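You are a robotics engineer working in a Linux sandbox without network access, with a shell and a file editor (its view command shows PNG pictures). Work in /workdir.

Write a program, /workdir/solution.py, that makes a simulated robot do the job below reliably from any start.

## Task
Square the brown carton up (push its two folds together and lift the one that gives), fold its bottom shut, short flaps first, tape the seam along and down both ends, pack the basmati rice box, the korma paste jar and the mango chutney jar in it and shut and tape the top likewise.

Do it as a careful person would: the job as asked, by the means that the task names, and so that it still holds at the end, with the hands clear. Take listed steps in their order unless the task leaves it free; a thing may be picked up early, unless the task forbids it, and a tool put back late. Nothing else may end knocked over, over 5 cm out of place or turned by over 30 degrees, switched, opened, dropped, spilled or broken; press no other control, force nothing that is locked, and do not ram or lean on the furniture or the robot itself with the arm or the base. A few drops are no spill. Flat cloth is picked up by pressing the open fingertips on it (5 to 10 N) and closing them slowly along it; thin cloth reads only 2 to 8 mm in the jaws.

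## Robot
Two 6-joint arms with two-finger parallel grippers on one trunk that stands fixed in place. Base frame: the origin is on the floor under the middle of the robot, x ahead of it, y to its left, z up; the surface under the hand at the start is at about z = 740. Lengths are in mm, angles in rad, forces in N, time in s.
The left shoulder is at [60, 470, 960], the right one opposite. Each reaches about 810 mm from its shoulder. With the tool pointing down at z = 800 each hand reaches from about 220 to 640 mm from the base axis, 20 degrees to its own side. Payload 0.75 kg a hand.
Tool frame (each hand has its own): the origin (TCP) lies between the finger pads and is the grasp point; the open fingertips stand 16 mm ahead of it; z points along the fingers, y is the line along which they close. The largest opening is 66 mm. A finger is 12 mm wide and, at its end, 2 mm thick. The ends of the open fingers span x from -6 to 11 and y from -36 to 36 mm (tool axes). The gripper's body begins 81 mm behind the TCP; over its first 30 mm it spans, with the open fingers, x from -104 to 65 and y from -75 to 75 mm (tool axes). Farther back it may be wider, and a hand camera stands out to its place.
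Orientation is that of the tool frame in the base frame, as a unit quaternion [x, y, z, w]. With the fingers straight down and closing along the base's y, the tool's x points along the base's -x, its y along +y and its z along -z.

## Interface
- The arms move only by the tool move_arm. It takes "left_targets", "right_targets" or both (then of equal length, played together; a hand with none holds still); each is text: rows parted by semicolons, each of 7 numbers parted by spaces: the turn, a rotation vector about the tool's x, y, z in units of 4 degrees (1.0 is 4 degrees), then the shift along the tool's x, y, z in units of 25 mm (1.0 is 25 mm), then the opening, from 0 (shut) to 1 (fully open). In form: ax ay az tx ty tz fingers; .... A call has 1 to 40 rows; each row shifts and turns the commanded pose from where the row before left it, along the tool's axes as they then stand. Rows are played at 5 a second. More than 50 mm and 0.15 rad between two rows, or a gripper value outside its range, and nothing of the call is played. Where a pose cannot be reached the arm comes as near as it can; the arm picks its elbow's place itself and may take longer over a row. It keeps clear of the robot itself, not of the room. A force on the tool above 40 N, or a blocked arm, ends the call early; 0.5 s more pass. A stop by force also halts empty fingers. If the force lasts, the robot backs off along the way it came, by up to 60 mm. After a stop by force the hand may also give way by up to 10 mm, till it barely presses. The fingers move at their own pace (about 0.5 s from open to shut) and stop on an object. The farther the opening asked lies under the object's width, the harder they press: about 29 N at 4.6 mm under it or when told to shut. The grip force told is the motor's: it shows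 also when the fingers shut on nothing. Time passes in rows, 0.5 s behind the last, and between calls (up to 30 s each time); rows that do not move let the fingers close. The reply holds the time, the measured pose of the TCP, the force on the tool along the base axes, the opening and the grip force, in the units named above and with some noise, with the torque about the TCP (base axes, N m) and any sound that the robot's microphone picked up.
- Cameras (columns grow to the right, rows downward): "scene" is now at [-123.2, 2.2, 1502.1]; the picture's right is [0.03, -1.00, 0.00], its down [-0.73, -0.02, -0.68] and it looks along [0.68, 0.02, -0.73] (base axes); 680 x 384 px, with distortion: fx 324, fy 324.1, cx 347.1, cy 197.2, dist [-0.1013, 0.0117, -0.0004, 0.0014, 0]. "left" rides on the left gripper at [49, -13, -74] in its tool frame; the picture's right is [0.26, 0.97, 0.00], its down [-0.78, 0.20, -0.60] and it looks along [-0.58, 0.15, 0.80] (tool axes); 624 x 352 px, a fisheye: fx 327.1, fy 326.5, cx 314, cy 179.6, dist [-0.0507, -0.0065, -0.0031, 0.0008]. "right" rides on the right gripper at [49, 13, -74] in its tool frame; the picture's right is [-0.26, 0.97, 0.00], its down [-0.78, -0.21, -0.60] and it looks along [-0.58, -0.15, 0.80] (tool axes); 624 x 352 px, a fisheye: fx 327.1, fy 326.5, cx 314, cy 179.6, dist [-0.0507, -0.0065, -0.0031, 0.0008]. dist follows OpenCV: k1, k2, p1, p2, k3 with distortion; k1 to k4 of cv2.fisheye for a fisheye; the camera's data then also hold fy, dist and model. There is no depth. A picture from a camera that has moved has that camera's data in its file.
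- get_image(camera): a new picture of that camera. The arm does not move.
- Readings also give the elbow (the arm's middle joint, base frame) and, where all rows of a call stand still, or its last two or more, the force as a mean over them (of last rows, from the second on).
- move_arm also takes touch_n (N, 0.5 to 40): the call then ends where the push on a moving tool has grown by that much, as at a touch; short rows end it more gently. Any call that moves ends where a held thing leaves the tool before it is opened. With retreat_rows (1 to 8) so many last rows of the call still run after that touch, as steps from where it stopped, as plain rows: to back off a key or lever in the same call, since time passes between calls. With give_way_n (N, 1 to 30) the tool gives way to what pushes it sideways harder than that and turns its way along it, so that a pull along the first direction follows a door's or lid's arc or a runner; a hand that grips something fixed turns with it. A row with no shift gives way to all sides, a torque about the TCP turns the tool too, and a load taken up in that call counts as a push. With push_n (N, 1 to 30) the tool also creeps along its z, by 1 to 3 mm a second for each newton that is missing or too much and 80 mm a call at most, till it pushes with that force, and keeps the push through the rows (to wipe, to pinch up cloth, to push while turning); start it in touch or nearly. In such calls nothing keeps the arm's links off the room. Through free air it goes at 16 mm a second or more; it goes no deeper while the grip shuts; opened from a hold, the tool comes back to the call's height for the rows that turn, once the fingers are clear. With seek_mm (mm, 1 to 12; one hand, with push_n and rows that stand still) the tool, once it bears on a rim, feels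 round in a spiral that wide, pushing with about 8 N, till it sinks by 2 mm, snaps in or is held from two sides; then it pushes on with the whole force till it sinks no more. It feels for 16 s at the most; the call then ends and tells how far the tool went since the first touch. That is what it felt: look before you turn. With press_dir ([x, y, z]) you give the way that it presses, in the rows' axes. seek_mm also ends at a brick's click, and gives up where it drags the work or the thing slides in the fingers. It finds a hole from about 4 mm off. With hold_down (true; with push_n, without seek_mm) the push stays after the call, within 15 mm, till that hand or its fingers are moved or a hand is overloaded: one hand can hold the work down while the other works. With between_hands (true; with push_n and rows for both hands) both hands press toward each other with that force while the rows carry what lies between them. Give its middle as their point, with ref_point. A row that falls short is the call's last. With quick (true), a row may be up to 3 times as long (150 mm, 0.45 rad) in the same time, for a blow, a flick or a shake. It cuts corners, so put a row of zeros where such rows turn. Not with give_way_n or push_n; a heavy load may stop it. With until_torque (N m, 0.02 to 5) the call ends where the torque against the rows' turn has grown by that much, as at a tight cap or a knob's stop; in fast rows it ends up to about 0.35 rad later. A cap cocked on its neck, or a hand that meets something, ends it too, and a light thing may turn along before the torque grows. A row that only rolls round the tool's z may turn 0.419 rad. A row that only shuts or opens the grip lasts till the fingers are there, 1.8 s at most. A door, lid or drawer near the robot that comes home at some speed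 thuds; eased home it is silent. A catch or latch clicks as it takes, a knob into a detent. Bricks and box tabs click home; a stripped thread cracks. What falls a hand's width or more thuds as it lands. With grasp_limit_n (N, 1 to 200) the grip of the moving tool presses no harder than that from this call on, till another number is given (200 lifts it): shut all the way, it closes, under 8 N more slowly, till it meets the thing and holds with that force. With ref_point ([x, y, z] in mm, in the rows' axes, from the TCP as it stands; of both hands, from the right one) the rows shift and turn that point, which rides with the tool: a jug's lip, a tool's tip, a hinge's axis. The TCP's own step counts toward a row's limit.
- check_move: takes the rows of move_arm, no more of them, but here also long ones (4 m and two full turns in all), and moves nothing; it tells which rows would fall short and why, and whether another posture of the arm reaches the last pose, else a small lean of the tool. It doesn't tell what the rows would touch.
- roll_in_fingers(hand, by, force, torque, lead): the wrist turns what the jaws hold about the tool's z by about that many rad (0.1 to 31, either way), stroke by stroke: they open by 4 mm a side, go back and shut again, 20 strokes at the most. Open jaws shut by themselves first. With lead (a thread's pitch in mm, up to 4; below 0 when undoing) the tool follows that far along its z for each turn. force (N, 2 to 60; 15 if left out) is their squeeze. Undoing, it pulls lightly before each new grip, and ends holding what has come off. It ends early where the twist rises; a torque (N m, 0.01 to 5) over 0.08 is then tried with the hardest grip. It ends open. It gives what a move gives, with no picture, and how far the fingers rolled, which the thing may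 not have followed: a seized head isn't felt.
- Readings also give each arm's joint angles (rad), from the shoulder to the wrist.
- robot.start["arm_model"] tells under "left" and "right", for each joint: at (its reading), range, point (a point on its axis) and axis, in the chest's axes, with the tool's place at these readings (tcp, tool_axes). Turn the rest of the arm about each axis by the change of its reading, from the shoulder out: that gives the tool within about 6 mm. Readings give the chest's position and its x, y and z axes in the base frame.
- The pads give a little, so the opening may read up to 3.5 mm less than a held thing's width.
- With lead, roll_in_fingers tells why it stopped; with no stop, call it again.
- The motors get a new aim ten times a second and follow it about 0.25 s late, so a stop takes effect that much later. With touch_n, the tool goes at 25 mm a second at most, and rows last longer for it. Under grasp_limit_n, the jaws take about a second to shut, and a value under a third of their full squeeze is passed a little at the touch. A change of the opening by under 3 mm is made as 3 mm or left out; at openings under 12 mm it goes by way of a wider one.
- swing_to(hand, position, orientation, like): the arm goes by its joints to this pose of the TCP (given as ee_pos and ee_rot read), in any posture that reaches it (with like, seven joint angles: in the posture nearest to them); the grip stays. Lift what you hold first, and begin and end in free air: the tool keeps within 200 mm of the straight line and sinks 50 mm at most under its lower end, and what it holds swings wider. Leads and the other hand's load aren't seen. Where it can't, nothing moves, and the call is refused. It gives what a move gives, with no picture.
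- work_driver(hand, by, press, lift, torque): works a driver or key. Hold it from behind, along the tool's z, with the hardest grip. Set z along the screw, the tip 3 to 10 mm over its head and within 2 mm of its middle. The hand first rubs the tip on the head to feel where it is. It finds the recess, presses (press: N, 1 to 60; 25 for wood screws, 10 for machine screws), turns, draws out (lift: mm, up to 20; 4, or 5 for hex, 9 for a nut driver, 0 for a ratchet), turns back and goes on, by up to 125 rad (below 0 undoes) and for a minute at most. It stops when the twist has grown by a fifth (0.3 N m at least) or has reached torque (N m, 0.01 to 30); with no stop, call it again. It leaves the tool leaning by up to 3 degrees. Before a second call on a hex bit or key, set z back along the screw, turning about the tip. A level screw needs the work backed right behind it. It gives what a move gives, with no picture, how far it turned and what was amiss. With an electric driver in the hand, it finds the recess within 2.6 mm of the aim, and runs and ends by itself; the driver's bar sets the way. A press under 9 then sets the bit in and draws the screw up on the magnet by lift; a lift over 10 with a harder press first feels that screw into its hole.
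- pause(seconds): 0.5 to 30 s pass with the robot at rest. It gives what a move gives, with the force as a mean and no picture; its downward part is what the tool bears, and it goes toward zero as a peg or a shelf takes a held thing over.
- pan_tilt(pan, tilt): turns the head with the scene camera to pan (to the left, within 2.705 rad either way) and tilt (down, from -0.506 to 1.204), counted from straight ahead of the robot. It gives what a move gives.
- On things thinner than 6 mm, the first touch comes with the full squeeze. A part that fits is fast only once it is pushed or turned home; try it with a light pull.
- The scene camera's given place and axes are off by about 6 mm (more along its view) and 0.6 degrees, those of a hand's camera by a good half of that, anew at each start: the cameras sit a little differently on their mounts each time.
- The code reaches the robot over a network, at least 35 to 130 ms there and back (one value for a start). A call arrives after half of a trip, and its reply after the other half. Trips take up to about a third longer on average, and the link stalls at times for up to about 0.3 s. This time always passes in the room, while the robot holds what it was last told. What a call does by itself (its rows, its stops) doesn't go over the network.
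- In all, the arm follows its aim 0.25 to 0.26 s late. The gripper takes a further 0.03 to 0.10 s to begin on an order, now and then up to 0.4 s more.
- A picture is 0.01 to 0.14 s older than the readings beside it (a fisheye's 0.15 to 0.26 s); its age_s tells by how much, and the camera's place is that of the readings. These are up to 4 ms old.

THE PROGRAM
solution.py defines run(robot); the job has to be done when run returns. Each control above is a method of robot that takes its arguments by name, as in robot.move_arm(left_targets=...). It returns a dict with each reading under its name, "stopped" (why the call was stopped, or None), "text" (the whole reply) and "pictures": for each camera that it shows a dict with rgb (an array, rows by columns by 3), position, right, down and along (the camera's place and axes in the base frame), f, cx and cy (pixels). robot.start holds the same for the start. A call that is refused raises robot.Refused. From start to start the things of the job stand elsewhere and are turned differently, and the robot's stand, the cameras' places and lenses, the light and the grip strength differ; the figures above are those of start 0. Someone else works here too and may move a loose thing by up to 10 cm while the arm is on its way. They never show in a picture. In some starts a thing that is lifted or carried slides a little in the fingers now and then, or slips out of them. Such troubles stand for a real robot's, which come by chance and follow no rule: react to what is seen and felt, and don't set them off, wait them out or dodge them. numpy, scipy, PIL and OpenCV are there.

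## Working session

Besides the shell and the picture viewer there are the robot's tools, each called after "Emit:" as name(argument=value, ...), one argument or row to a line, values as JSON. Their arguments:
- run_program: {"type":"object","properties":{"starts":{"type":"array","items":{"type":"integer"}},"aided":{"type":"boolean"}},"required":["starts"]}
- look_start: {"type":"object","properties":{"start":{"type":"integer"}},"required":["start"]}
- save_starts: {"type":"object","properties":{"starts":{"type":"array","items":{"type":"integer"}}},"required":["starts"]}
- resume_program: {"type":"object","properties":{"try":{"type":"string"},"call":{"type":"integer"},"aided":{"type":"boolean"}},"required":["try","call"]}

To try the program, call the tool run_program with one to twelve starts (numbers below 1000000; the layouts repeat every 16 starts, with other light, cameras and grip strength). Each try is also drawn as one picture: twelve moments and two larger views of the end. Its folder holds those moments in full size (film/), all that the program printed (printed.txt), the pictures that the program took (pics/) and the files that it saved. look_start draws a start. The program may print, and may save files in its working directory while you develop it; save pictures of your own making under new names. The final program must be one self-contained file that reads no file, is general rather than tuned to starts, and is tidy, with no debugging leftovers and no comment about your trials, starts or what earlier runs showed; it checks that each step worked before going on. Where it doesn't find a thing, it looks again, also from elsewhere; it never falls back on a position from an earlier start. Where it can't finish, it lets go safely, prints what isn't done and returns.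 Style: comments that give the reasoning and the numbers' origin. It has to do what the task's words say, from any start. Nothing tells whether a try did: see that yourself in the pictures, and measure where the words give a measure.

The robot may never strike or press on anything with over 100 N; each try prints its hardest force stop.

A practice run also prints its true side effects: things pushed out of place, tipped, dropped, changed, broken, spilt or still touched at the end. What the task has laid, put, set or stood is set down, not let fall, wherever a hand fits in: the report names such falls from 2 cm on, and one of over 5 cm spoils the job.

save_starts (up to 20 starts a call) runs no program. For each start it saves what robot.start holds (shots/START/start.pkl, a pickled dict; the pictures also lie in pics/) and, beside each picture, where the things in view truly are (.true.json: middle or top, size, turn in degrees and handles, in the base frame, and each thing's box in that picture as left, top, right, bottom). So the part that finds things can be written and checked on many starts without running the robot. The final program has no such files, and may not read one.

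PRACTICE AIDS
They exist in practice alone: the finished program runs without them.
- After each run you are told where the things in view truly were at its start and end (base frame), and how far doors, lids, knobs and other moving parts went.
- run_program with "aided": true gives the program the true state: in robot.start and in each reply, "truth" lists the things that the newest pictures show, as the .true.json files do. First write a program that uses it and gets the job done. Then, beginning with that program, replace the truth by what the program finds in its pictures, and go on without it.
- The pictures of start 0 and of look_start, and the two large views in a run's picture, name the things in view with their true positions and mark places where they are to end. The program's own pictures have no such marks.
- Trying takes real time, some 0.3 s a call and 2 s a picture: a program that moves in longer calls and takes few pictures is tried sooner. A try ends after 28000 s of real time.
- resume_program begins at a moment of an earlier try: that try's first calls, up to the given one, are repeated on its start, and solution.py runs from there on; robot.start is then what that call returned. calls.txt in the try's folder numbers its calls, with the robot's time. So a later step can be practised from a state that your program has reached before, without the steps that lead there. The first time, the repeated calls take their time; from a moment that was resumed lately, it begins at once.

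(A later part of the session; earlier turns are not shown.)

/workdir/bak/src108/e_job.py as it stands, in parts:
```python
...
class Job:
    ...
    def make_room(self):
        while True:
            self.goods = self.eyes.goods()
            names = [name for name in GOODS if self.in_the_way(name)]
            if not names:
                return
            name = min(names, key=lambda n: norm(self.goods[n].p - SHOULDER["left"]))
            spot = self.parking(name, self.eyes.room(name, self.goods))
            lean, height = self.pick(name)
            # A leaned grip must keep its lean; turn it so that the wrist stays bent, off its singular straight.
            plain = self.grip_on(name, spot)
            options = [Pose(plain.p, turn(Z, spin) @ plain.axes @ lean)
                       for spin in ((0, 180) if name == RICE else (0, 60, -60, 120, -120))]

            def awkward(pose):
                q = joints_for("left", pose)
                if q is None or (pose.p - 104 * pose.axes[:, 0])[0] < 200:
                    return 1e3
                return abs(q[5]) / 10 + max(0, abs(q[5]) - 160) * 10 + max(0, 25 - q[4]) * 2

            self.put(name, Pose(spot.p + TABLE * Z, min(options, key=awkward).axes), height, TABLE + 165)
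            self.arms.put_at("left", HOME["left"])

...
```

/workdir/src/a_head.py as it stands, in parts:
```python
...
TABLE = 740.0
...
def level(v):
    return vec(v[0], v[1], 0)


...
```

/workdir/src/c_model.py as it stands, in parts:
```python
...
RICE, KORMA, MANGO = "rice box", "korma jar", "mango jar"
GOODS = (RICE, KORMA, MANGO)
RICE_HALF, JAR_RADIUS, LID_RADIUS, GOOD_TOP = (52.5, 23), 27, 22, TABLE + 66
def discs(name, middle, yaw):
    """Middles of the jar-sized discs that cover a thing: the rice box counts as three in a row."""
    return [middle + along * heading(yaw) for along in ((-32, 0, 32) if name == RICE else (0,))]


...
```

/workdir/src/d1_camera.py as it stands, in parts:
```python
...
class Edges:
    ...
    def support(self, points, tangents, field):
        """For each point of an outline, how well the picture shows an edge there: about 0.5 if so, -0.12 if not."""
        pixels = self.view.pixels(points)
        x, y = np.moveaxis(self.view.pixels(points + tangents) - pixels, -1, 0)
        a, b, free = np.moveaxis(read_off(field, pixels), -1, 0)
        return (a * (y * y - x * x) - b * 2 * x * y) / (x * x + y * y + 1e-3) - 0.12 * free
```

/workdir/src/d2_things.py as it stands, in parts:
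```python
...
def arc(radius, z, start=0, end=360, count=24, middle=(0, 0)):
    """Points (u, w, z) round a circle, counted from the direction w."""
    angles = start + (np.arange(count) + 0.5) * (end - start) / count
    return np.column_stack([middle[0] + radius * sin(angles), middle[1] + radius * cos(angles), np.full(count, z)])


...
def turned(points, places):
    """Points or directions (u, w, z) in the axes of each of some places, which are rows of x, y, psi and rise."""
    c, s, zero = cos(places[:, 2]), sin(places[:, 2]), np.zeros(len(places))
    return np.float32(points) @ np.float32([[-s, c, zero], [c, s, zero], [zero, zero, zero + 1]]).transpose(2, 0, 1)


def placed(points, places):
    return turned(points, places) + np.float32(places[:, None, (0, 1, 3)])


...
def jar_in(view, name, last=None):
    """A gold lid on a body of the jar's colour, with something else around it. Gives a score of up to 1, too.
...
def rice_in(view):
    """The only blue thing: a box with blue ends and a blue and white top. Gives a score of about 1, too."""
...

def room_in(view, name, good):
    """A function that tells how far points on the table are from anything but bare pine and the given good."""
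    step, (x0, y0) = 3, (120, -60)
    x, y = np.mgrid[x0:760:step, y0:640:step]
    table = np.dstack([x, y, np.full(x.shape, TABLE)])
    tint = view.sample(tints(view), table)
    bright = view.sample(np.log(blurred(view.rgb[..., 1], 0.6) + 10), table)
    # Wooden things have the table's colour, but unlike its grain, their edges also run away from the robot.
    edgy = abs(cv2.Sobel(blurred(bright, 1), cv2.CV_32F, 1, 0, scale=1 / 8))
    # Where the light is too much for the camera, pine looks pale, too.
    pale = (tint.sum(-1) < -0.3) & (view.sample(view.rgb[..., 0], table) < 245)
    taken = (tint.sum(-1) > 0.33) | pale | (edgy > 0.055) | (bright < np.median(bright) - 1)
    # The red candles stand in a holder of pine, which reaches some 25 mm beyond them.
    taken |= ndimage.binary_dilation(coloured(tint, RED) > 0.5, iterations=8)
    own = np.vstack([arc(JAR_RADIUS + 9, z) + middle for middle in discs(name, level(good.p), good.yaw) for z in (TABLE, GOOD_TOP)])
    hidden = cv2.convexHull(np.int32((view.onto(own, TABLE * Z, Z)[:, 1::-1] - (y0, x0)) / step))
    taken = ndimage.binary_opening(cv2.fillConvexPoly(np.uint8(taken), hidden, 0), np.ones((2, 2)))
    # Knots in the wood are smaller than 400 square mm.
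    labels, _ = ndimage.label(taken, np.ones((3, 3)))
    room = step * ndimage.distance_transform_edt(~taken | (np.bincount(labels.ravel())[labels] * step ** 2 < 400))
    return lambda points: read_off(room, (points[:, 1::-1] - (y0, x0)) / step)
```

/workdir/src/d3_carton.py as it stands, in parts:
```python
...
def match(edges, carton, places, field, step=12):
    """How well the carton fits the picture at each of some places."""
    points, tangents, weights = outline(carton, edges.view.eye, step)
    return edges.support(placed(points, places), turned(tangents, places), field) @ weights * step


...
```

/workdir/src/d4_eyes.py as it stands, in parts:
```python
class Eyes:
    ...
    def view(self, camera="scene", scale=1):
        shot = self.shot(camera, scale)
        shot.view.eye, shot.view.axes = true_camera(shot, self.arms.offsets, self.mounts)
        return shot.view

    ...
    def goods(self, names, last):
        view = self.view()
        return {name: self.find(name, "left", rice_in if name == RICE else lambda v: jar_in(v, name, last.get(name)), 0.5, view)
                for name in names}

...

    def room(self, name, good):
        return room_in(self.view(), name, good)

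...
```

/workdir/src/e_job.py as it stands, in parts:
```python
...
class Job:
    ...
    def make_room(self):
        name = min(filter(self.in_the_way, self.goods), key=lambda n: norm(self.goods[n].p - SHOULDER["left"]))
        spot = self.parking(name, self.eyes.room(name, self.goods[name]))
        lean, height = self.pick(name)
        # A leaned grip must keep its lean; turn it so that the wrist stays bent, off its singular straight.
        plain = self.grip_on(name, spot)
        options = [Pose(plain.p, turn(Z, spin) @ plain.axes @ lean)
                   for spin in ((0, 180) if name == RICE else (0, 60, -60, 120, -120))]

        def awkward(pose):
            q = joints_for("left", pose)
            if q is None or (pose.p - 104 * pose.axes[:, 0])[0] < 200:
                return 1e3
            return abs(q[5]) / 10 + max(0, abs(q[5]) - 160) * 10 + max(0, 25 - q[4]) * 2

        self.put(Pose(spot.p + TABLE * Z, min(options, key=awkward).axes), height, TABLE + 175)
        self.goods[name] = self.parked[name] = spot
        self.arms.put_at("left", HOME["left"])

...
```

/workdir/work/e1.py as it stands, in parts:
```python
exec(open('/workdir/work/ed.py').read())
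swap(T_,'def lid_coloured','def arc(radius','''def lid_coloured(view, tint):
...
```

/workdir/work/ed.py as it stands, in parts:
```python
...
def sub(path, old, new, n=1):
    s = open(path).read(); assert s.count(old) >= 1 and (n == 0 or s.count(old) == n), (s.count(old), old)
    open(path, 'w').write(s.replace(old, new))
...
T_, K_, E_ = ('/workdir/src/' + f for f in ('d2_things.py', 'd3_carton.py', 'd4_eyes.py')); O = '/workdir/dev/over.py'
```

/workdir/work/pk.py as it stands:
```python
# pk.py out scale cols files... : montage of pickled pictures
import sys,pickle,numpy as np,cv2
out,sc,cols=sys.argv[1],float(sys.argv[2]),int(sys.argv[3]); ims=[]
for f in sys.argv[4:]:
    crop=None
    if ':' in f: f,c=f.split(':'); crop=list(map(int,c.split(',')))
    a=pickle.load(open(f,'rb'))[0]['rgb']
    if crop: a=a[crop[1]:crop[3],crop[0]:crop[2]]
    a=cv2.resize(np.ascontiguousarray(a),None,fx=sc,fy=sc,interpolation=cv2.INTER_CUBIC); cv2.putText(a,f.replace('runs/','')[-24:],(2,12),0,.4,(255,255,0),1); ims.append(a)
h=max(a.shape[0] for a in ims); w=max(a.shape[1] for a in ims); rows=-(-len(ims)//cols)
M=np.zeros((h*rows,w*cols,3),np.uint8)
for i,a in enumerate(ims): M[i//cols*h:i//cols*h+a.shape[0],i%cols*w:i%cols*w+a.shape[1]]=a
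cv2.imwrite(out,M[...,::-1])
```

View /workdir/work/a.png

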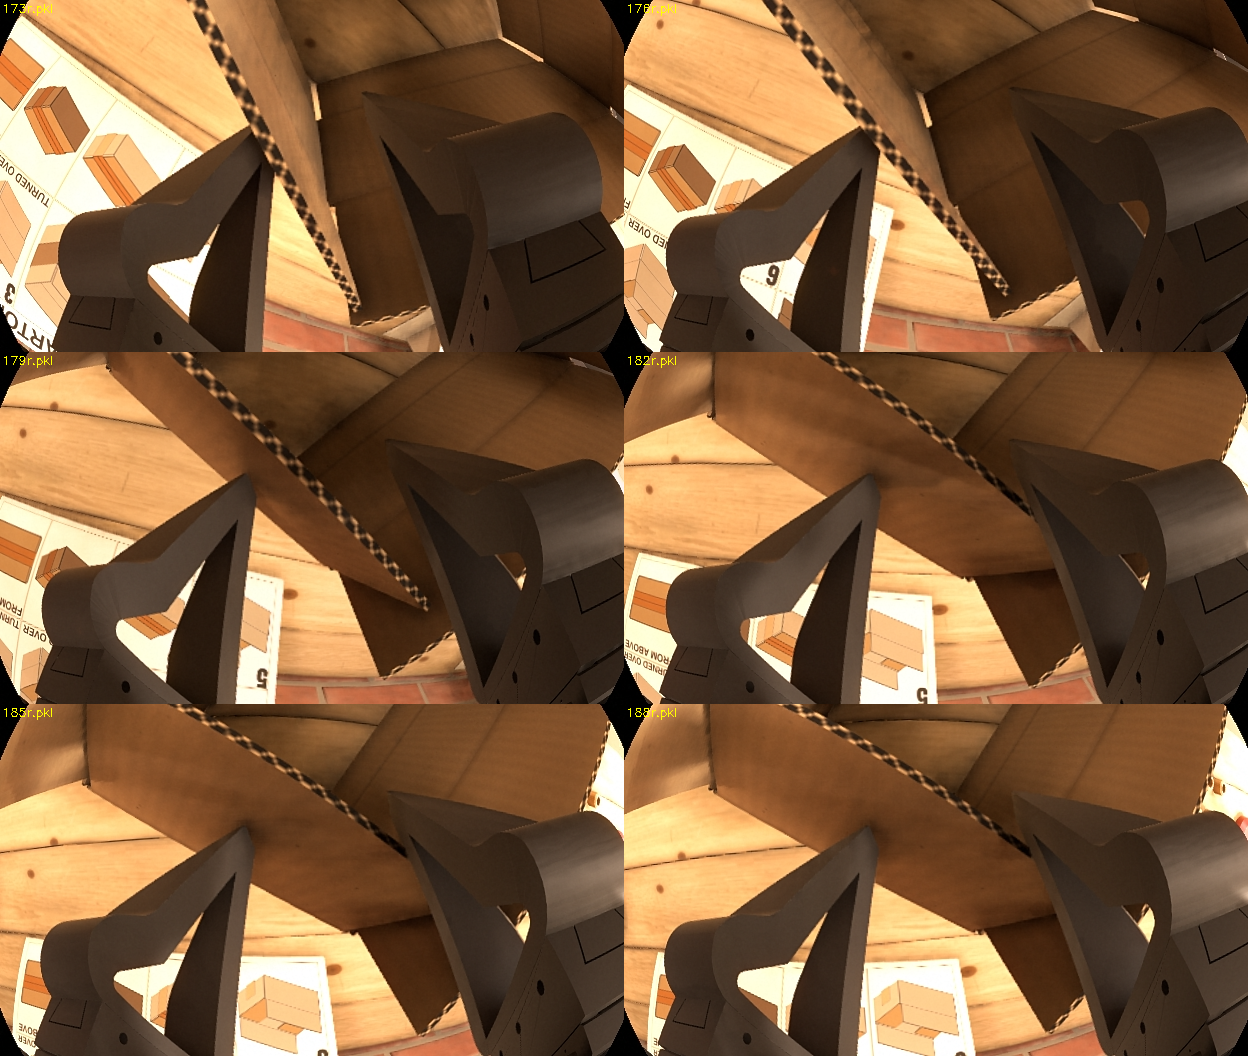

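View /workdir/work/b.png

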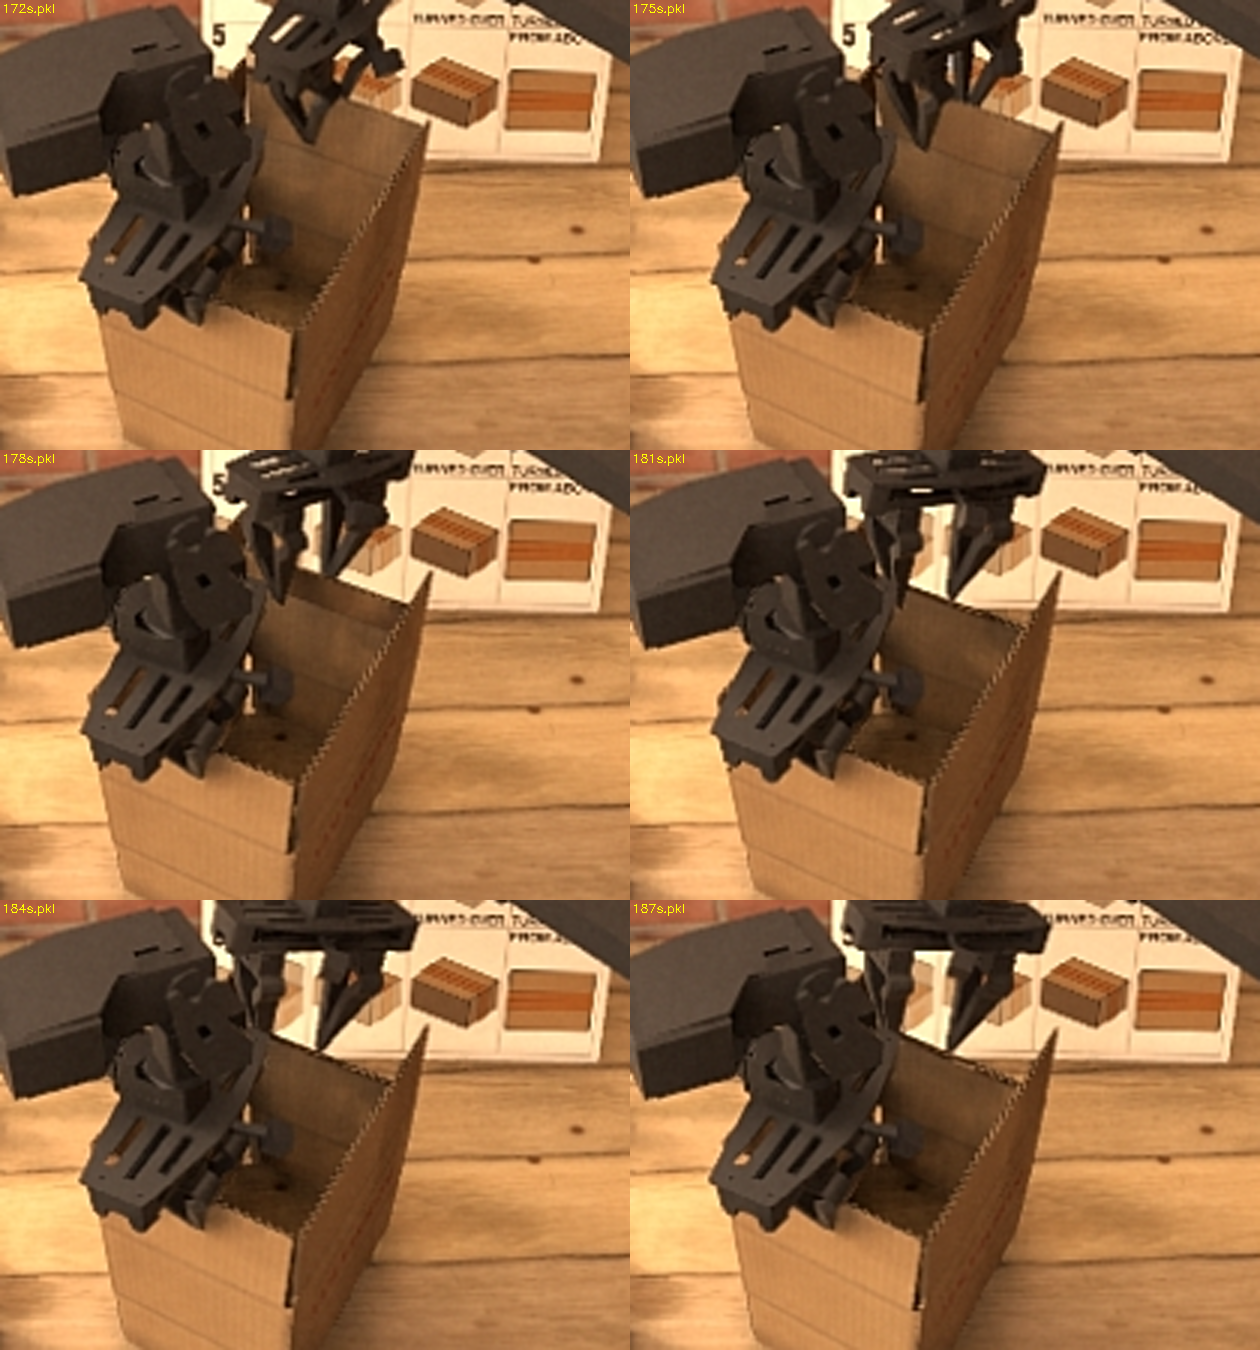

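```bash
cd /workdir && W=200 ./sl 47 16 16 131 | head -40; cat runs/131_start47/calls.txt | sed -n 300,312p | cut -c1-200; W=200 ./sl 43 2 2 131; W=200 ./sl 49 4 4 131 | head -20
```

```text
== 16 pack @298 t=638 real 674
 [301] l [521 184 978] e[-2 -1 -9] F[-13 8 -4] w65.8 | (349,-49) 58 ftf=-38
 [302] l [520 187 842] e[-3 2 -3] F[1 -1 4] w65.8 | (349,-49) 58 ftf=-38
 [303] good_under_hand 0.5s: r [521.4 182.8 -2.8] -0 err [8.4 0.8] -0 z 773 tilt 0
 [304] l [521 184 838] e[-4 4 -7] F[-12 8 0] w65.8 | (349,-49) 58 ftf=-38
 [305] l [524 183 808] e[-1 2 -4] F[1 -1 3] w65.8 | (349,-49) 58 t1 
 [306] l [522 183 793] e[-2 2 -4] F[-1 1 4] w65.8 | (349,-49) 58 t1 
 [307] l [522 183 793] e[-2 2 -5] F[3 -1 4] w44.5 | (349,-49) 58 t1 
 >>[308] heard: thud
 >>[308] stopped in row 14 (left hand): the held thing left the tool; the commanded pose is now the measured one
 [308] l [523 182 967] e[-1 1 -48] F[-12 8 -4] | (349,-49) 58 ftf=-38
pack: stopped in row 14 (left hand): the held thing left the tool; the commanded pose is now the measured one
!! [308] stopped in row 14 (left hand): the held thing left the tool; the commanded pose is now the measured one :: play:290 < glide:304 < put:1305 < pack:1387
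 [310] l [524 182 1025] e[1 0 -15] F[3 -1 -4] | (349,-49) 58 ftf=-38
 [311] r [299 -469 1053] e[-1 1 -7] F[0 0 -1] | (349,-49) 58 ftf=-38
 [312] l [302 469 1056] e[-222 287 16] F[8 -1 2] | 
 [313] r [298 -469 1053] e[-2 1 -7] F[-3 0 -5] | 
-- @313
 carton score 940.21
 [314] carton 1.7s: upright [354.5 -49.4] psi 57.8 sh 90 flaps [90 90 90 90 -35 -35 -40 -36] | err [-5.5 3.2] 0.2 true sh 89 [90 90 90 90 -36 -35 -38 -38] tilt 0
 rice box score 0.30 LOW
 [316] l [301 470 1056] e[1 0 -4] F[7 0 3] w65.8 | (348,-49) 58 btf=-38
 rice box score 0.00 LOW
 [318] l [417 332 1055] e[-3 2 -5] F[-8 3 -4] w65.8 | (349,-49) 58 t1 
 rice box score 0.32 LOW
 [320] l [301 240 1052] e[1 0 -8] F[7 -7 4] w65.8 | (348,-49) 58 ftf=-38 ltf=-36 lw=89
 rice box score 0.27 LOW
 [322] l [359 62 1054] e[-1 2 -6] F[-9 11 -7] w65.8 | (348,-49) 58 btf=-38 ftf=-38 ltf=-36 lw=89 rtf=-35
 rice box score 0.24 LOW
look: the rice box is nowhere to be seen
!! [323] the rice box is nowhere to be seen :: goods:1056 < next_step:1206
 [325] l [359 62 1054] e[-1 2 -6] F[-9 12 -6] w65.8 | (348,-49) 58 btf=-38 ftf=-38 ltf=-36 lw=89 rtf=-35
 [326] r [298 -469 1053] e[-2 1 -7] F[-2 1 -5] | (348,-49) 58 btf=-38 ftf=-38 ltf=-36 lw=89 rtf=-35
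 [327] l [301 469 1056] e[-59 409 -4] F[8 0 3] w65.8 | 
 [328] r [298 -470 1053] e[-2 0 -7] F[-2 1 -5] | 
-- @328
 carton score 909.19
 [329] carton 1.7s: upright [355.1 -49.4] psi 57.2 sh 90 flaps [90 90 90 90 -35 -35 -40 -36] | err [-6. 3.5] -0.4 true sh 89 [90 90 90 90 -36 -35 -38 -38] tilt 0
 rice box score 0.29 LOW
 [331] l [301 470 1056] e[1 0 -4] F[7 0 3] w65.8 | (348,-49) 58 btf=-38
300 639.2 s get_image
301 642.6 s move_arm
302 645.0 s move_arm
303 645.1 s get_image
304 646.4 s move_arm
305 648.1 s move_arm
306 649.3 s move_arm
307 650.9 s move_arm
308 654.7 s move_arm
309 654.7 s get_image
310 656.5 s move_arm
311 657.3 s move_arm
312 659.3 s swing_to
== 2 make_room @39 t=84 real 155
 [42] room 0.1s: 
 [43] l [383 30 978] e[-5 2 -9] F[-9 12 -2] w66.0 | (362,-162) 21 lw=2
 [44] l [386 29 841] e[-2 1 -4] F[1 -1 4] w66.0 | (362,-162) 21 lw=2
 [45] good_under_hand 0.1s: k [386. 24.2 -1.2] -42 err [0. -4.8] 0 z 773 tilt 0
 [46] l [387 27 837] e[-1 4 -8] F[-9 13 -1] w66.0 | (362,-162) 21 lw=2
 [47] l [388 25 808] e[1 2 -5] F[2 -1 4] w66.0 | (362,-162) 21 lw=2
 [48] l [388 25 795] e[0 2 -5] F[0 -1 4] w66.0 | (362,-162) 21 lw=2
 [49] l [387 24 795] e[0 2 -5] F[4 -4 8] w49.0 | (362,-162) 21 lw=2
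 >>[50] stopped in row 6 (left hand): the held thing left the tool; the commanded pose is now the measured one
 [50] l [384 29 858] e[-3 6 -57] F[1 -2 0] | (362,-162) 21 lw=2
make_room: stopped in row 6 (left hand): the held thing left the tool; the commanded pose is now the measured one
!! [50] stopped in row 6 (left hand): the held thing left the tool; the commanded pose is now the measured one :: play:290 < glide:304 < put:1305 < make_room:1371
 [52] l [384 29 1026] e[0 0 -14] F[3 -4 -5] | (362,-162) 21 lw=2
 [53] r [298 -470 1053] e[-2 0 -7] F[-2 0 -2] w66.0 | (362,-162) 21 lw=2
 [54] l [302 470 1056] e[-82 441 16] F[8 0 2] | 
 [55] r [299 -470 1053] e[-1 0 -7] F[0 0 -5] w66.0 | 
-- @55
 carton score 625.22
 [56] carton 1.5s: lying [360.8 -166.6] psi 20.3 sh 2 flaps [0 0 0 0 0 0 0 0] | err [-4. -2.8] -0.6 true sh 2 [0 0 0 0 0 0 0 0] tilt 0
 rice box score 1.06
 korma jar score 0.94
 mango jar score 0.91
 [57] goods 0.3s: r [509.8 92.2 0. ] 36 err [2.8 -3.8] 0 z 773 tilt 0 | k [384. 36. 0.] 0 err [3. -1.] 0 z 773 tilt 0 | m [540. 239. 0.] 0 err [9. -3.] 0 z 773 tilt 0
== 4 make_room @81 t=143 real 211
 [84] room 0.1s: 
 [85] l [546 126 974] e[-9 2 -13] F[-12 10 -3] w66.1 | (393,-140) -10 lw=2
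 [86] l [549 126 838] e[-5 1 -9] F[-16 11 0] w66.1 | (393,-140) -10 lw=2
 [87] l [553 124 838] e[-6 1 -10] F[-17 12 0] w66.1 | (393,-140) -10 lw=2
 [88] good_under_hand 0.5s: r [553.2 121.6 -1.2] -7 err [5.2 -0.4] 0 z 773 tilt 0
 [89] l [554 124 837] e[-4 2 -11] F[-17 11 -1] w66.1 | (393,-140) -10 lw=2
 [90] l [555 123 812] e[-2 1 -6] F[2 -1 4] w66.1 | (393,-140) -10 lw=2
 [91] l [555 123 800] e[-2 1 -5] F[0 0 4] w66.1 | (393,-140) -10 lw=2
 [92] l [551 125 791] e[-2 3 -10] F[7 -5 2] w66.1 | (393,-140) -10 lw=2
 [93] l [550 123 791] e[-4 1 -10] F[8 -4 1] w44.8 | (393,-140) -10 lw=2
 >>[94] stopped in row 7 (left hand): the held thing left the tool; the commanded pose is now the measured one
 [94] l [551 123 872] e[-3 2 -43] F[10 -8 1] | (393,-140) -10 lw=2
make_room: stopped in row 7 (left hand): the held thing left the tool; the commanded pose is now the measured one
!! [94] stopped in row 7 (left hand): the held thing left the tool; the commanded pose is now the measured one :: play:290 < glide:304 < put:1305 < make_room:1371
 [96] l [552 123 1029] e[1 0 -11] F[15 -10 2] | (393,-140) -10 
 [97] r [299 -471 1053] e[-1 -1 -7] F[-2 -1 0] w66.1 | (393,-140) -10 
 [98] l [303 469 1057] e[-249 346 17] F[7 0 2] | 
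 [99] r [299 -470 1053] e[-1 0 -7] F[3 -1 -3] w66.1 | 
-- @99
```

```bash
cd /workdir && cat vis/park.py; W=200 ./sl 44 2 3 131 | head -50
```

```text
exec(open('/workdir/vis/lib.py').read()); exec(open('/workdir/src/e_job.py').read())
ims=[]
for a in sys.argv[1:]:
    run,n=a.split('@'); st=revive(load(f'/workdir/runs/{run}/state/{n}.pkl')); job=Job.__new__(Job); vars(job).update(st['job'])
    f=next(f for f,*_ in shots('room',run) if int(f[-8:-5])>int(n)); v=view_of(f); name,good=revive(load(f)[3]['args'])
    room=room_in(v,name,good); gx,gy=np.mgrid[200:720:1.5,-150:640:1.5]; P=np.dstack([gx,gy,gx*0+740]); o=v.sample(v.rgb,P); Q=P.reshape(-1,3)
    fr=room(Q).reshape(gx.shape); out=job.off_the_work(Q).reshape(gx.shape)
    o[abs(fr-3)<1.5]=(0,0,255); o[abs(fr-37)<1]=(0,255,0); o[abs(out)<1]=255; o[abs(out-63)<1]=(255,255,0)
    try: s=job.parking(name,room); print(name,s); o=np.ascontiguousarray(o); [cv2.circle(o,(int((d[1]+150)/1.5),int((d[0]-200)/1.5)),18,(255,0,255),1) for d in discs(name,s.p,s.yaw)]
    except Setback as x: print(x)
    ims.append(o[::-1,::-1])
grid(ims,2)
== 2 make_room @39 t=83 real 148
 [42] room 0.1s: 
 [43] l [307 107 979] e[-4 2 -8] F[-6 8 -2] w66.0 | (445,-205) 0 
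 [44] l [310 106 843] e[-1 1 -2] F[2 -1 4] w66.0 | (445,-205) 0 lw=2
 [45] good_under_hand 0.5s: r [308.9 103.2 0.6] 82 err [0.9 2.2] -0 z 773 tilt 0
 [46] l [309 105 841] e[-1 3 -4] F[-2 3 2] w66.0 | (445,-205) 0 lw=2
 [47] l [309 103 811] e[0 1 -2] F[1 0 4] w66.0 | (445,-205) 0 lw=2
 [48] l [309 103 798] e[0 1 -1] F[0 -1 3] w66.0 | (445,-205) 0 lw=2
 [49] l [309 103 797] e[-1 1 -3] F[2 -2 4] w43.9 | (445,-205) 0 lw=2
 [50] l [306 108 893] e[-4 6 -22] F[2 -1 -9] w43.9 | (445,-205) 0 lw=2
 [51] l [322 245 903] e[-2 1 -12] F[8 -8 -4] w43.9 | (445,-205) 0 
 [52] l [323 244 869] e[-1 0 -3] F[0 -2 2] w43.9 | (445,-205) 0 
 [53] l [322 245 824] e[-2 1 -3] F[1 -1 1] w43.9 | (445,-205) 0 
 [54] l [323 245 807] e[-1 1 -2] F[1 -2 1] w43.9 | (445,-205) 0 
 [55] l [323 245 803] e[-1 1 -2] F[1 -2 1] w43.9 | (445,-205) 0 
 [56] l [323 246 799] e[-1 2 -2] F[2 -2 2] w43.9 | (445,-205) 0 
 [57] l [323 245 797] e[-1 1 0] F[0 0 4] w43.9 | (445,-205) 0 
 [58] l [323 245 796] e[-1 1 3] F[-1 2 18] w43.9 | (445,-205) 0 
 [59] l [324 246 792] e[1 1 -1] F[1 -1 3] w54.9 | (445,-205) 0 
 [60] l [319 251 902] e[-4 5 -13] F[1 -1 -6] w54.9 | (445,-205) 0 
 [61] l [299 470 1052] e[-24 224 137] F[2 -1 -5] w54.9 | 
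-- @61
 carton score 516.15
 [62] carton 0.3s: lying [446.4 -207.2] psi 0.5 sh 2 flaps [0 0 0 0 0 0 0 0] | err [-2.1 1.4] 0.5 true sh 2 [0 0 0 0 0 0 0 0] tilt 0
 rice box score 0.89
 korma jar score 1.00
 mango jar score 0.93
 [63] goods 0.3s: r [325.5 245. 0. ] -46 err [2.5 2. ] -1 z 773 tilt 0 | k [503. 164. 0.] 0 err [-2. 4.] 0 z 773 tilt 0 | m [463. 2. 0.] 0 err [8. 2.] 0 z 773 tilt 0
== 3 make_room @61 t=116 real 174
 [64] room 0.1s: 
 [65] l [459 6 976] e[-2 1 -11] F[-10 12 -3] w65.9 | (445,-205) 0 lw=2
 [66] l [457 7 835] e[-3 2 -10] F[-12 15 1] w65.9 | (445,-205) -0 lw=2
 [67] good_under_hand 0.2s: m [457.2 2.8 2.1] -37 err [2.2 2.8] 0 z 773 tilt 0
 [68] l [458 7 834] e[-1 4 -11] F[-13 14 1] w65.9 | (445,-205) -0 lw=2
 [69] l [458 5 815] e[0 3 -4] F[2 -2 4] w65.9 | (445,-205) -0 lw=2
 [70] l [458 5 804] e[0 2 -5] F[2 -3 4] w65.9 | (445,-205) -0 lw=2
 [71] l [456 6 798] e[1 3 -5] F[2 -2 4] w65.9 | (445,-205) -0 lw=2
 [72] l [455 5 798] e[0 2 -5] F[-5 6 6] w47.1 | (445,-205) -0 lw=2
 [73] l [452 9 880] e[-4 7 -35] F[3 -2 -9] w44.2 | (445,-205) 0 lw=2
 [74] l [290 220 908] e[-2 0 -7] F[6 -8 -3] w44.2 | (445,-205) 0 
 [75] l [291 221 872] e[-1 1 -2] F[0 -2 2] w44.2 | (445,-205) 0 
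 >>[76] stopped in row 7 (left hand): the force on the tool passed its limit at 44 N (the readings are from after the stop); the commanded pose is now the measured one
 [76] l [293 204 856] e[1 -16 28] F[0 -2 1] w47.7 | (445,-205) 0 
make_room: stopped in row 7 (left hand): the force on the tool passed its limit at 44 N (the readings are from after the stop); the commanded pose is now the measured one
!! [76] stopped in row 7 (left hand): the force on the tool passed its limit at 44 N (the readings are from after the stop); the commanded pose is now the measured one :: play:290 < glide:304 < put:13
 [78] l [292 207 1010] e[-1 3 -10] F[1 -2 -7] w44.1 | (445,-205) 0 
 [79] l [457 10 1014] e[1 5 -6] F[-12 14 -7] w44.1 | (445,-205) 0 lw=2
 [80] l [456 9 869] e[1 4 -4] F[-9 10 -2] w44.1 | (445,-205) 0 lw=2
 [81] l [457 7 828] e[1 2 0] F[2 -2 2] w44.1 | (445,-205) -0 lw=2
 [82] l [456 7 809] e[1 2 1] F[1 -2 2] w44.1 | (445,-205) -0 lw=2
```

```bash
cd /workdir && grep -H ">>.*left the tool" runs/*/log.txt | cut -c1-110 | awk -F: '{print $1, $2}' | tail -60; ls runs | wc -l; python3 work/pk.py work/a.png 3 2 runs/131_start47/p/300s.pkl:170,90,370,250 runs/131_start47/p/315s.pkl:170,90,370,250; python3 work/pk.py work/b.png 1 2 runs/131_start47/p/3{03,19,21,23}l.pkl
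```

```text
runs/108_start11/log.txt     >>[115] stopped in row 7 (right hand)
runs/108_start8/log.txt     >>[150] stopped in row 6 (right hand)
runs/109_start10/log.txt     >>[80] stopped in row 3 (right hand)
runs/109_start12/log.txt     >>[87] stopped in row 3 (right hand)
runs/109_start13/log.txt     >>[79] stopped in row 4 (right hand)
runs/110_start16/log.txt     >>[37] stopped in row 6 (left hand)
runs/110_start20/log.txt     >>[97] stopped in row 3 (right hand)
runs/110_start28/log.txt     >>[86] stopped in row 3 (right hand)
runs/111_start32/log.txt     >>[163] stopped in row 4 (right hand)
runs/111_start33/log.txt     >>[171] stopped in row 4 (right hand)
runs/111_start33/log.txt     >>[293] stopped in row 4 (right hand)
runs/111_start34/log.txt     >>[161] stopped in row 4 (right hand)
runs/111_start36/log.txt     >>[99] stopped in row 4 (right hand)
runs/122_start33/log.txt     >>[637] stopped in row 8 (right hand)
runs/127_start40/log.txt     >>[179] stopped in row 4 (right hand)
runs/127_start41/log.txt     >>[323] stopped in row 6 (left hand)
runs/127_start42/log.txt     >>[76] stopped in row 4 (right hand)
runs/127_start42/log.txt     >>[78] stopped in row 4 (right hand)
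runs/127_start43/log.txt     >>[115] stopped in row 4 (right hand)
runs/127_start44/log.txt     >>[45] stopped in row 7 (left hand)
runs/127_start46/log.txt     >>[120] stopped in row 3 (right hand)
runs/127_start46/log.txt     >>[122] stopped in row 4 (right hand)
runs/127_start50/log.txt     >>[23] stopped in row 6 (left hand)
runs/127_start50/log.txt     >>[176] stopped in row 4 (right hand)
runs/127_start50/log.txt     >>[178] stopped in row 4 (right hand)
runs/127_start53/log.txt     >>[204] stopped in row 2 (right hand)
runs/130_start43/log.txt     >>[71] stopped in row 6 (left hand)
runs/130_start46/log.txt     >>[442] stopped in row 36 (right hand)
runs/131_start43/log.txt     >>[50] stopped in row 6 (left hand)
runs/131_start43/log.txt     >>[142] stopped in row 4 (right hand)
runs/131_start43/log.txt     >>[144] stopped in row 4 (right hand)
runs/131_start47/log.txt     >>[308] stopped in row 14 (left hand)
runs/131_start49/log.txt     >>[94] stopped in row 7 (left hand)
219
```

View /workdir/work/a.png

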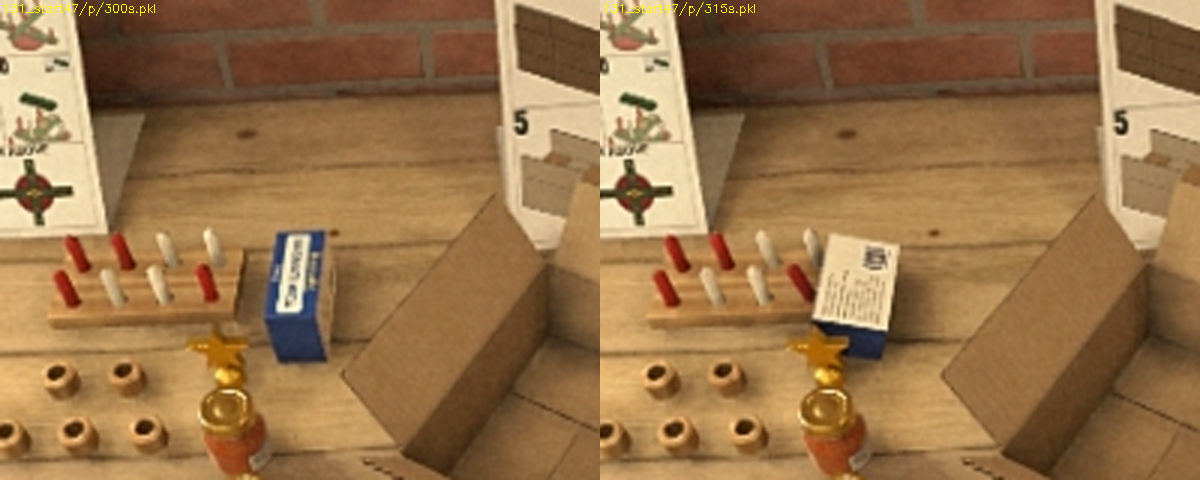

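View /workdir/work/b.png

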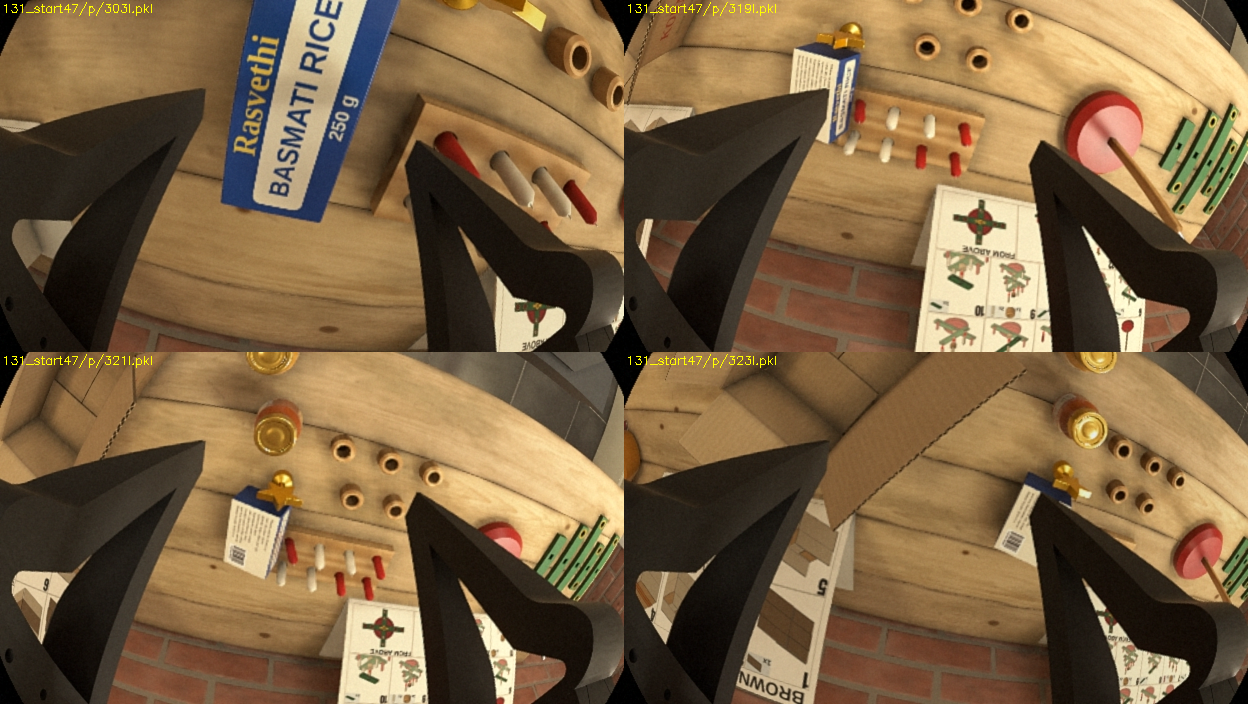

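```bash
cd /workdir && python3 vis/park.py 131_start44@39 131_start44@61; cat vis/lib.py
```

```text
rice box Good(p=array([324., 244.,   0.]), yaw=135)
mango jar Good(p=array([292., 220.,   0.]), yaw=0)
import glob,pickle,sys,os,time
for f in sorted(glob.glob('/workdir/src/[a-d]*.py')): exec(compile(open(f).read(),f,'exec'))
np.set_printoptions(precision=1,suppress=True,linewidth=200)
def load(f): return pickle.load(open(f,'rb'))
def shots(what,pat='1*',cam='*'):
    for f in sorted(glob.glob(f'/workdir/runs/{pat}/p/*{cam}.pkl')):
        d=load(f)
        if len(d)<4: continue
        p,t,r,n=d
        if n.get('what')==what: yield f,p,{x['name']:x for x in t or []},r,n
def tag(f): return f.split('/')[-3].replace('_start','s')+'/'+f.split('/')[-1][:-4]
def meas(r,h): return Pose(vec(*r[h+'_ee_pos']),Rotation.from_quat(r[h+'_ee_rot']).as_matrix())
def grid(ims,cols,out='/workdir/work/a.png'):
    h=max(a.shape[0] for a in ims); w=max(a.shape[1] for a in ims); rows=-(-len(ims)//cols); M=np.zeros((h*rows,w*cols,3),np.uint8)
    for i,a in enumerate(ims):
        a=np.clip(a,0,255); a=a if a.ndim==3 else np.dstack([a]*3)
        M[i//cols*h:i//cols*h+a.shape[0],i%cols*w:i%cols*w+a.shape[1]]=a
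    cv2.imwrite(out,M[...,::-1])
def label(a,t):
    a=np.ascontiguousarray(np.clip(a,0,255).astype(np.uint8)); cv2.putText(a,t,(2,11),0,.4,(0,255,255),1); return a
def first_truth(run,name):
    for f in sorted(glob.glob(f'{run}/p/*.pkl')):
        for x in load(f)[1] or []:
            if x['name']==name: return x
from functools import lru_cache
@lru_cache(None)
def cal_of(run):
    S=sorted(glob.glob(f'{run}/state/*.pkl'),key=lambda s:-int(os.path.basename(s)[:-4]))
    s=load(S[0]) if S else {}
    if 'cal' in s: return s['cal']
    return {h:np.zeros(6) for h in HANDS},{**{h:np.zeros(6) for h in HANDS},'scene':np.r_[0,0,0,np.degrees(Rotation.from_matrix(s.get('mend',np.eye(3))).as_rotvec())]}
def view_of(f,p=None,scale=1):
    d=load(f); cam={'l':'left','r':'right','s':'scene'}[f[-5]]; v=View(d[0],scale)
    v.eye,v.axes=true_camera(Shot(cam,v,None if cam=='scene' else meas(d[2],cam)),*cal_of(f.split('/p/')[0]))
    return v
def true_hand(f,h): return bent(h,meas(load(f)[2],h),cal_of(f.split('/p/')[0])[0][h])
def draw(v,c,img=None,col=(0,255,0),k=3):
    P,T,W=outline(c,v.eye,6); f=c.frame; px=v.pixels(f.c+P[:,:1]*f.u+P[:,1:2]*f.w+P[:,2:]*Z)
    if img is None: img=cv2.resize(np.uint8(v.rgb),None,fx=k,fy=k,interpolation=cv2.INTER_CUBIC)
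    for x,y in np.int32((px+.5)*k): cv2.circle(img,(x,y),1,col,-1)
    return img,px.mean(0)*k
def crop(img,c,w=400,h=330): return cv2.getRectSubPix(img,(w,h),(float(c[0]),float(c[1])))
def revive(o):
    if isinstance(o, dict): return globals()[o['_t']](*map(revive, o['a'])) if '_t' in o else {k: revive(v) for k, v in o.items()}
    if type(o) in (list, tuple): return type(o)(map(revive, o))
    return o
```

View /workdir/work/a.png

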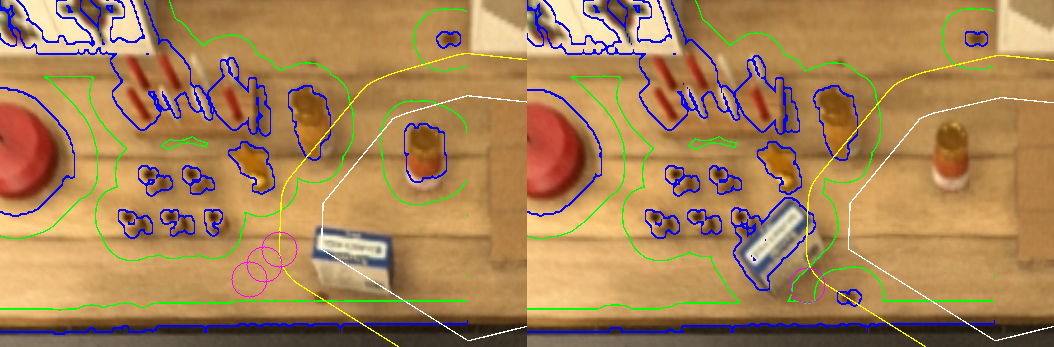

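```bash
cd /workdir && cat work/ed.py && python3 - <<'E'
exec(open('/workdir/work/ed.py').read())
# room: known goods as obstacles
sub(T_,'''def room_in(view, name, good):
    """A function that tells how far points on the table are from anything but bare pine and the given good."""''','''def room_in(view, name, goods):
    """A function that tells how far points on the table are from anything but bare pine and the good of that name."""''')
sub(T_,'''    own = np.vstack([arc(JAR_RADIUS + 9, z) + middle for middle in discs(name, level(good.p), good.yaw) for z in (TABLE, GOOD_TOP)])
''','''    own = np.vstack([arc(JAR_RADIUS + 9, z) + middle for middle in discs(name, *goods[name]) for z in (TABLE, GOOD_TOP)])
''')
sub(T_,'''    # Knots in the wood are smaller''','''    # In the shade, the rice box's white side has the table's colour.
    for other in set(goods) - {name}:
        for middle in discs(other, *goods[other]):
            taken |= np.hypot(x - middle[0], y - middle[1]) < JAR_RADIUS + 2
    # Knots in the wood are smaller''')
sub(E_,'''    def room(self, name, good):
        return room_in(self.view(), name, good)''','''    def room(self, name, goods):
        return room_in(self.view(), name, goods)''')
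sub(J,"self.eyes.room(name, self.goods[name])","self.eyes.room(name, self.goods)")
sub(K_,'''    return edges.support(placed(points, places), turned(tangents, places), field) @ weights * step
''','''    # A wide search tries 35000 places, which at one go would take gigabytes.
    return np.concatenate([edges.support(placed(points, some), turned(tangents, some), field) @ weights * step
                           for some in np.array_split(places, 1 + len(places) // 500)])
''')
sub('/workdir/vis/park.py',"room=room_in(v,name,good)","room=room_in(v,name,{n:(rice_in(v) if n==RICE else jar_in(v,n,job.goods.get(n)))[1] for n in GOODS})")
E
python3 vis/park.py 131_start44@39 131_start44@61 131_start53@39 $(grep -H '^== .*make_room' runs/131_start53/log.txt | tail -2 | sed 's/runs.//; s/.log.*@/@/; s/ .*//') $(grep -H '^== .*make_room' runs/131_start49/log.txt | tail -1 | sed 's/runs.//; s/.log.*@/@/; s/ .*//')
```

```text
"""helpers to replace methods in the sources"""
import re
def swap(path, first, nxt, new):
    s = open(path).read()
    a = s.index(first); b = s.index(nxt, a + 1) if nxt else len(s)
    open(path, 'w').write(s[:a] + new + s[b:])
def sub(path, old, new, n=1):
    s = open(path).read(); assert s.count(old) >= 1 and (n == 0 or s.count(old) == n), (s.count(old), old)
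    open(path, 'w').write(s.replace(old, new))
A, B, C, D, J = ('/workdir/src/' + f for f in ('a_head.py', 'b_arms.py', 'c_model.py', 'd1_camera.py', 'e_job.py'))
T_, K_, E_ = ('/workdir/src/' + f for f in ('d2_things.py', 'd3_carton.py', 'd4_eyes.py')); O = '/workdir/dev/over.py'
rice box Good(p=array([324., 244.,   0.]), yaw=135)
mango jar Good(p=array([300., 372.,   0.]), yaw=0)
korma jar Good(p=array([388., 220.,   0.]), yaw=0)
mango jar Good(p=array([508., 220.,   0.]), yaw=0)
rice box Good(p=array([348., 332.,   0.]), yaw=90)
rice box Good(p=array([508., 164.,   0.]), yaw=135)
```

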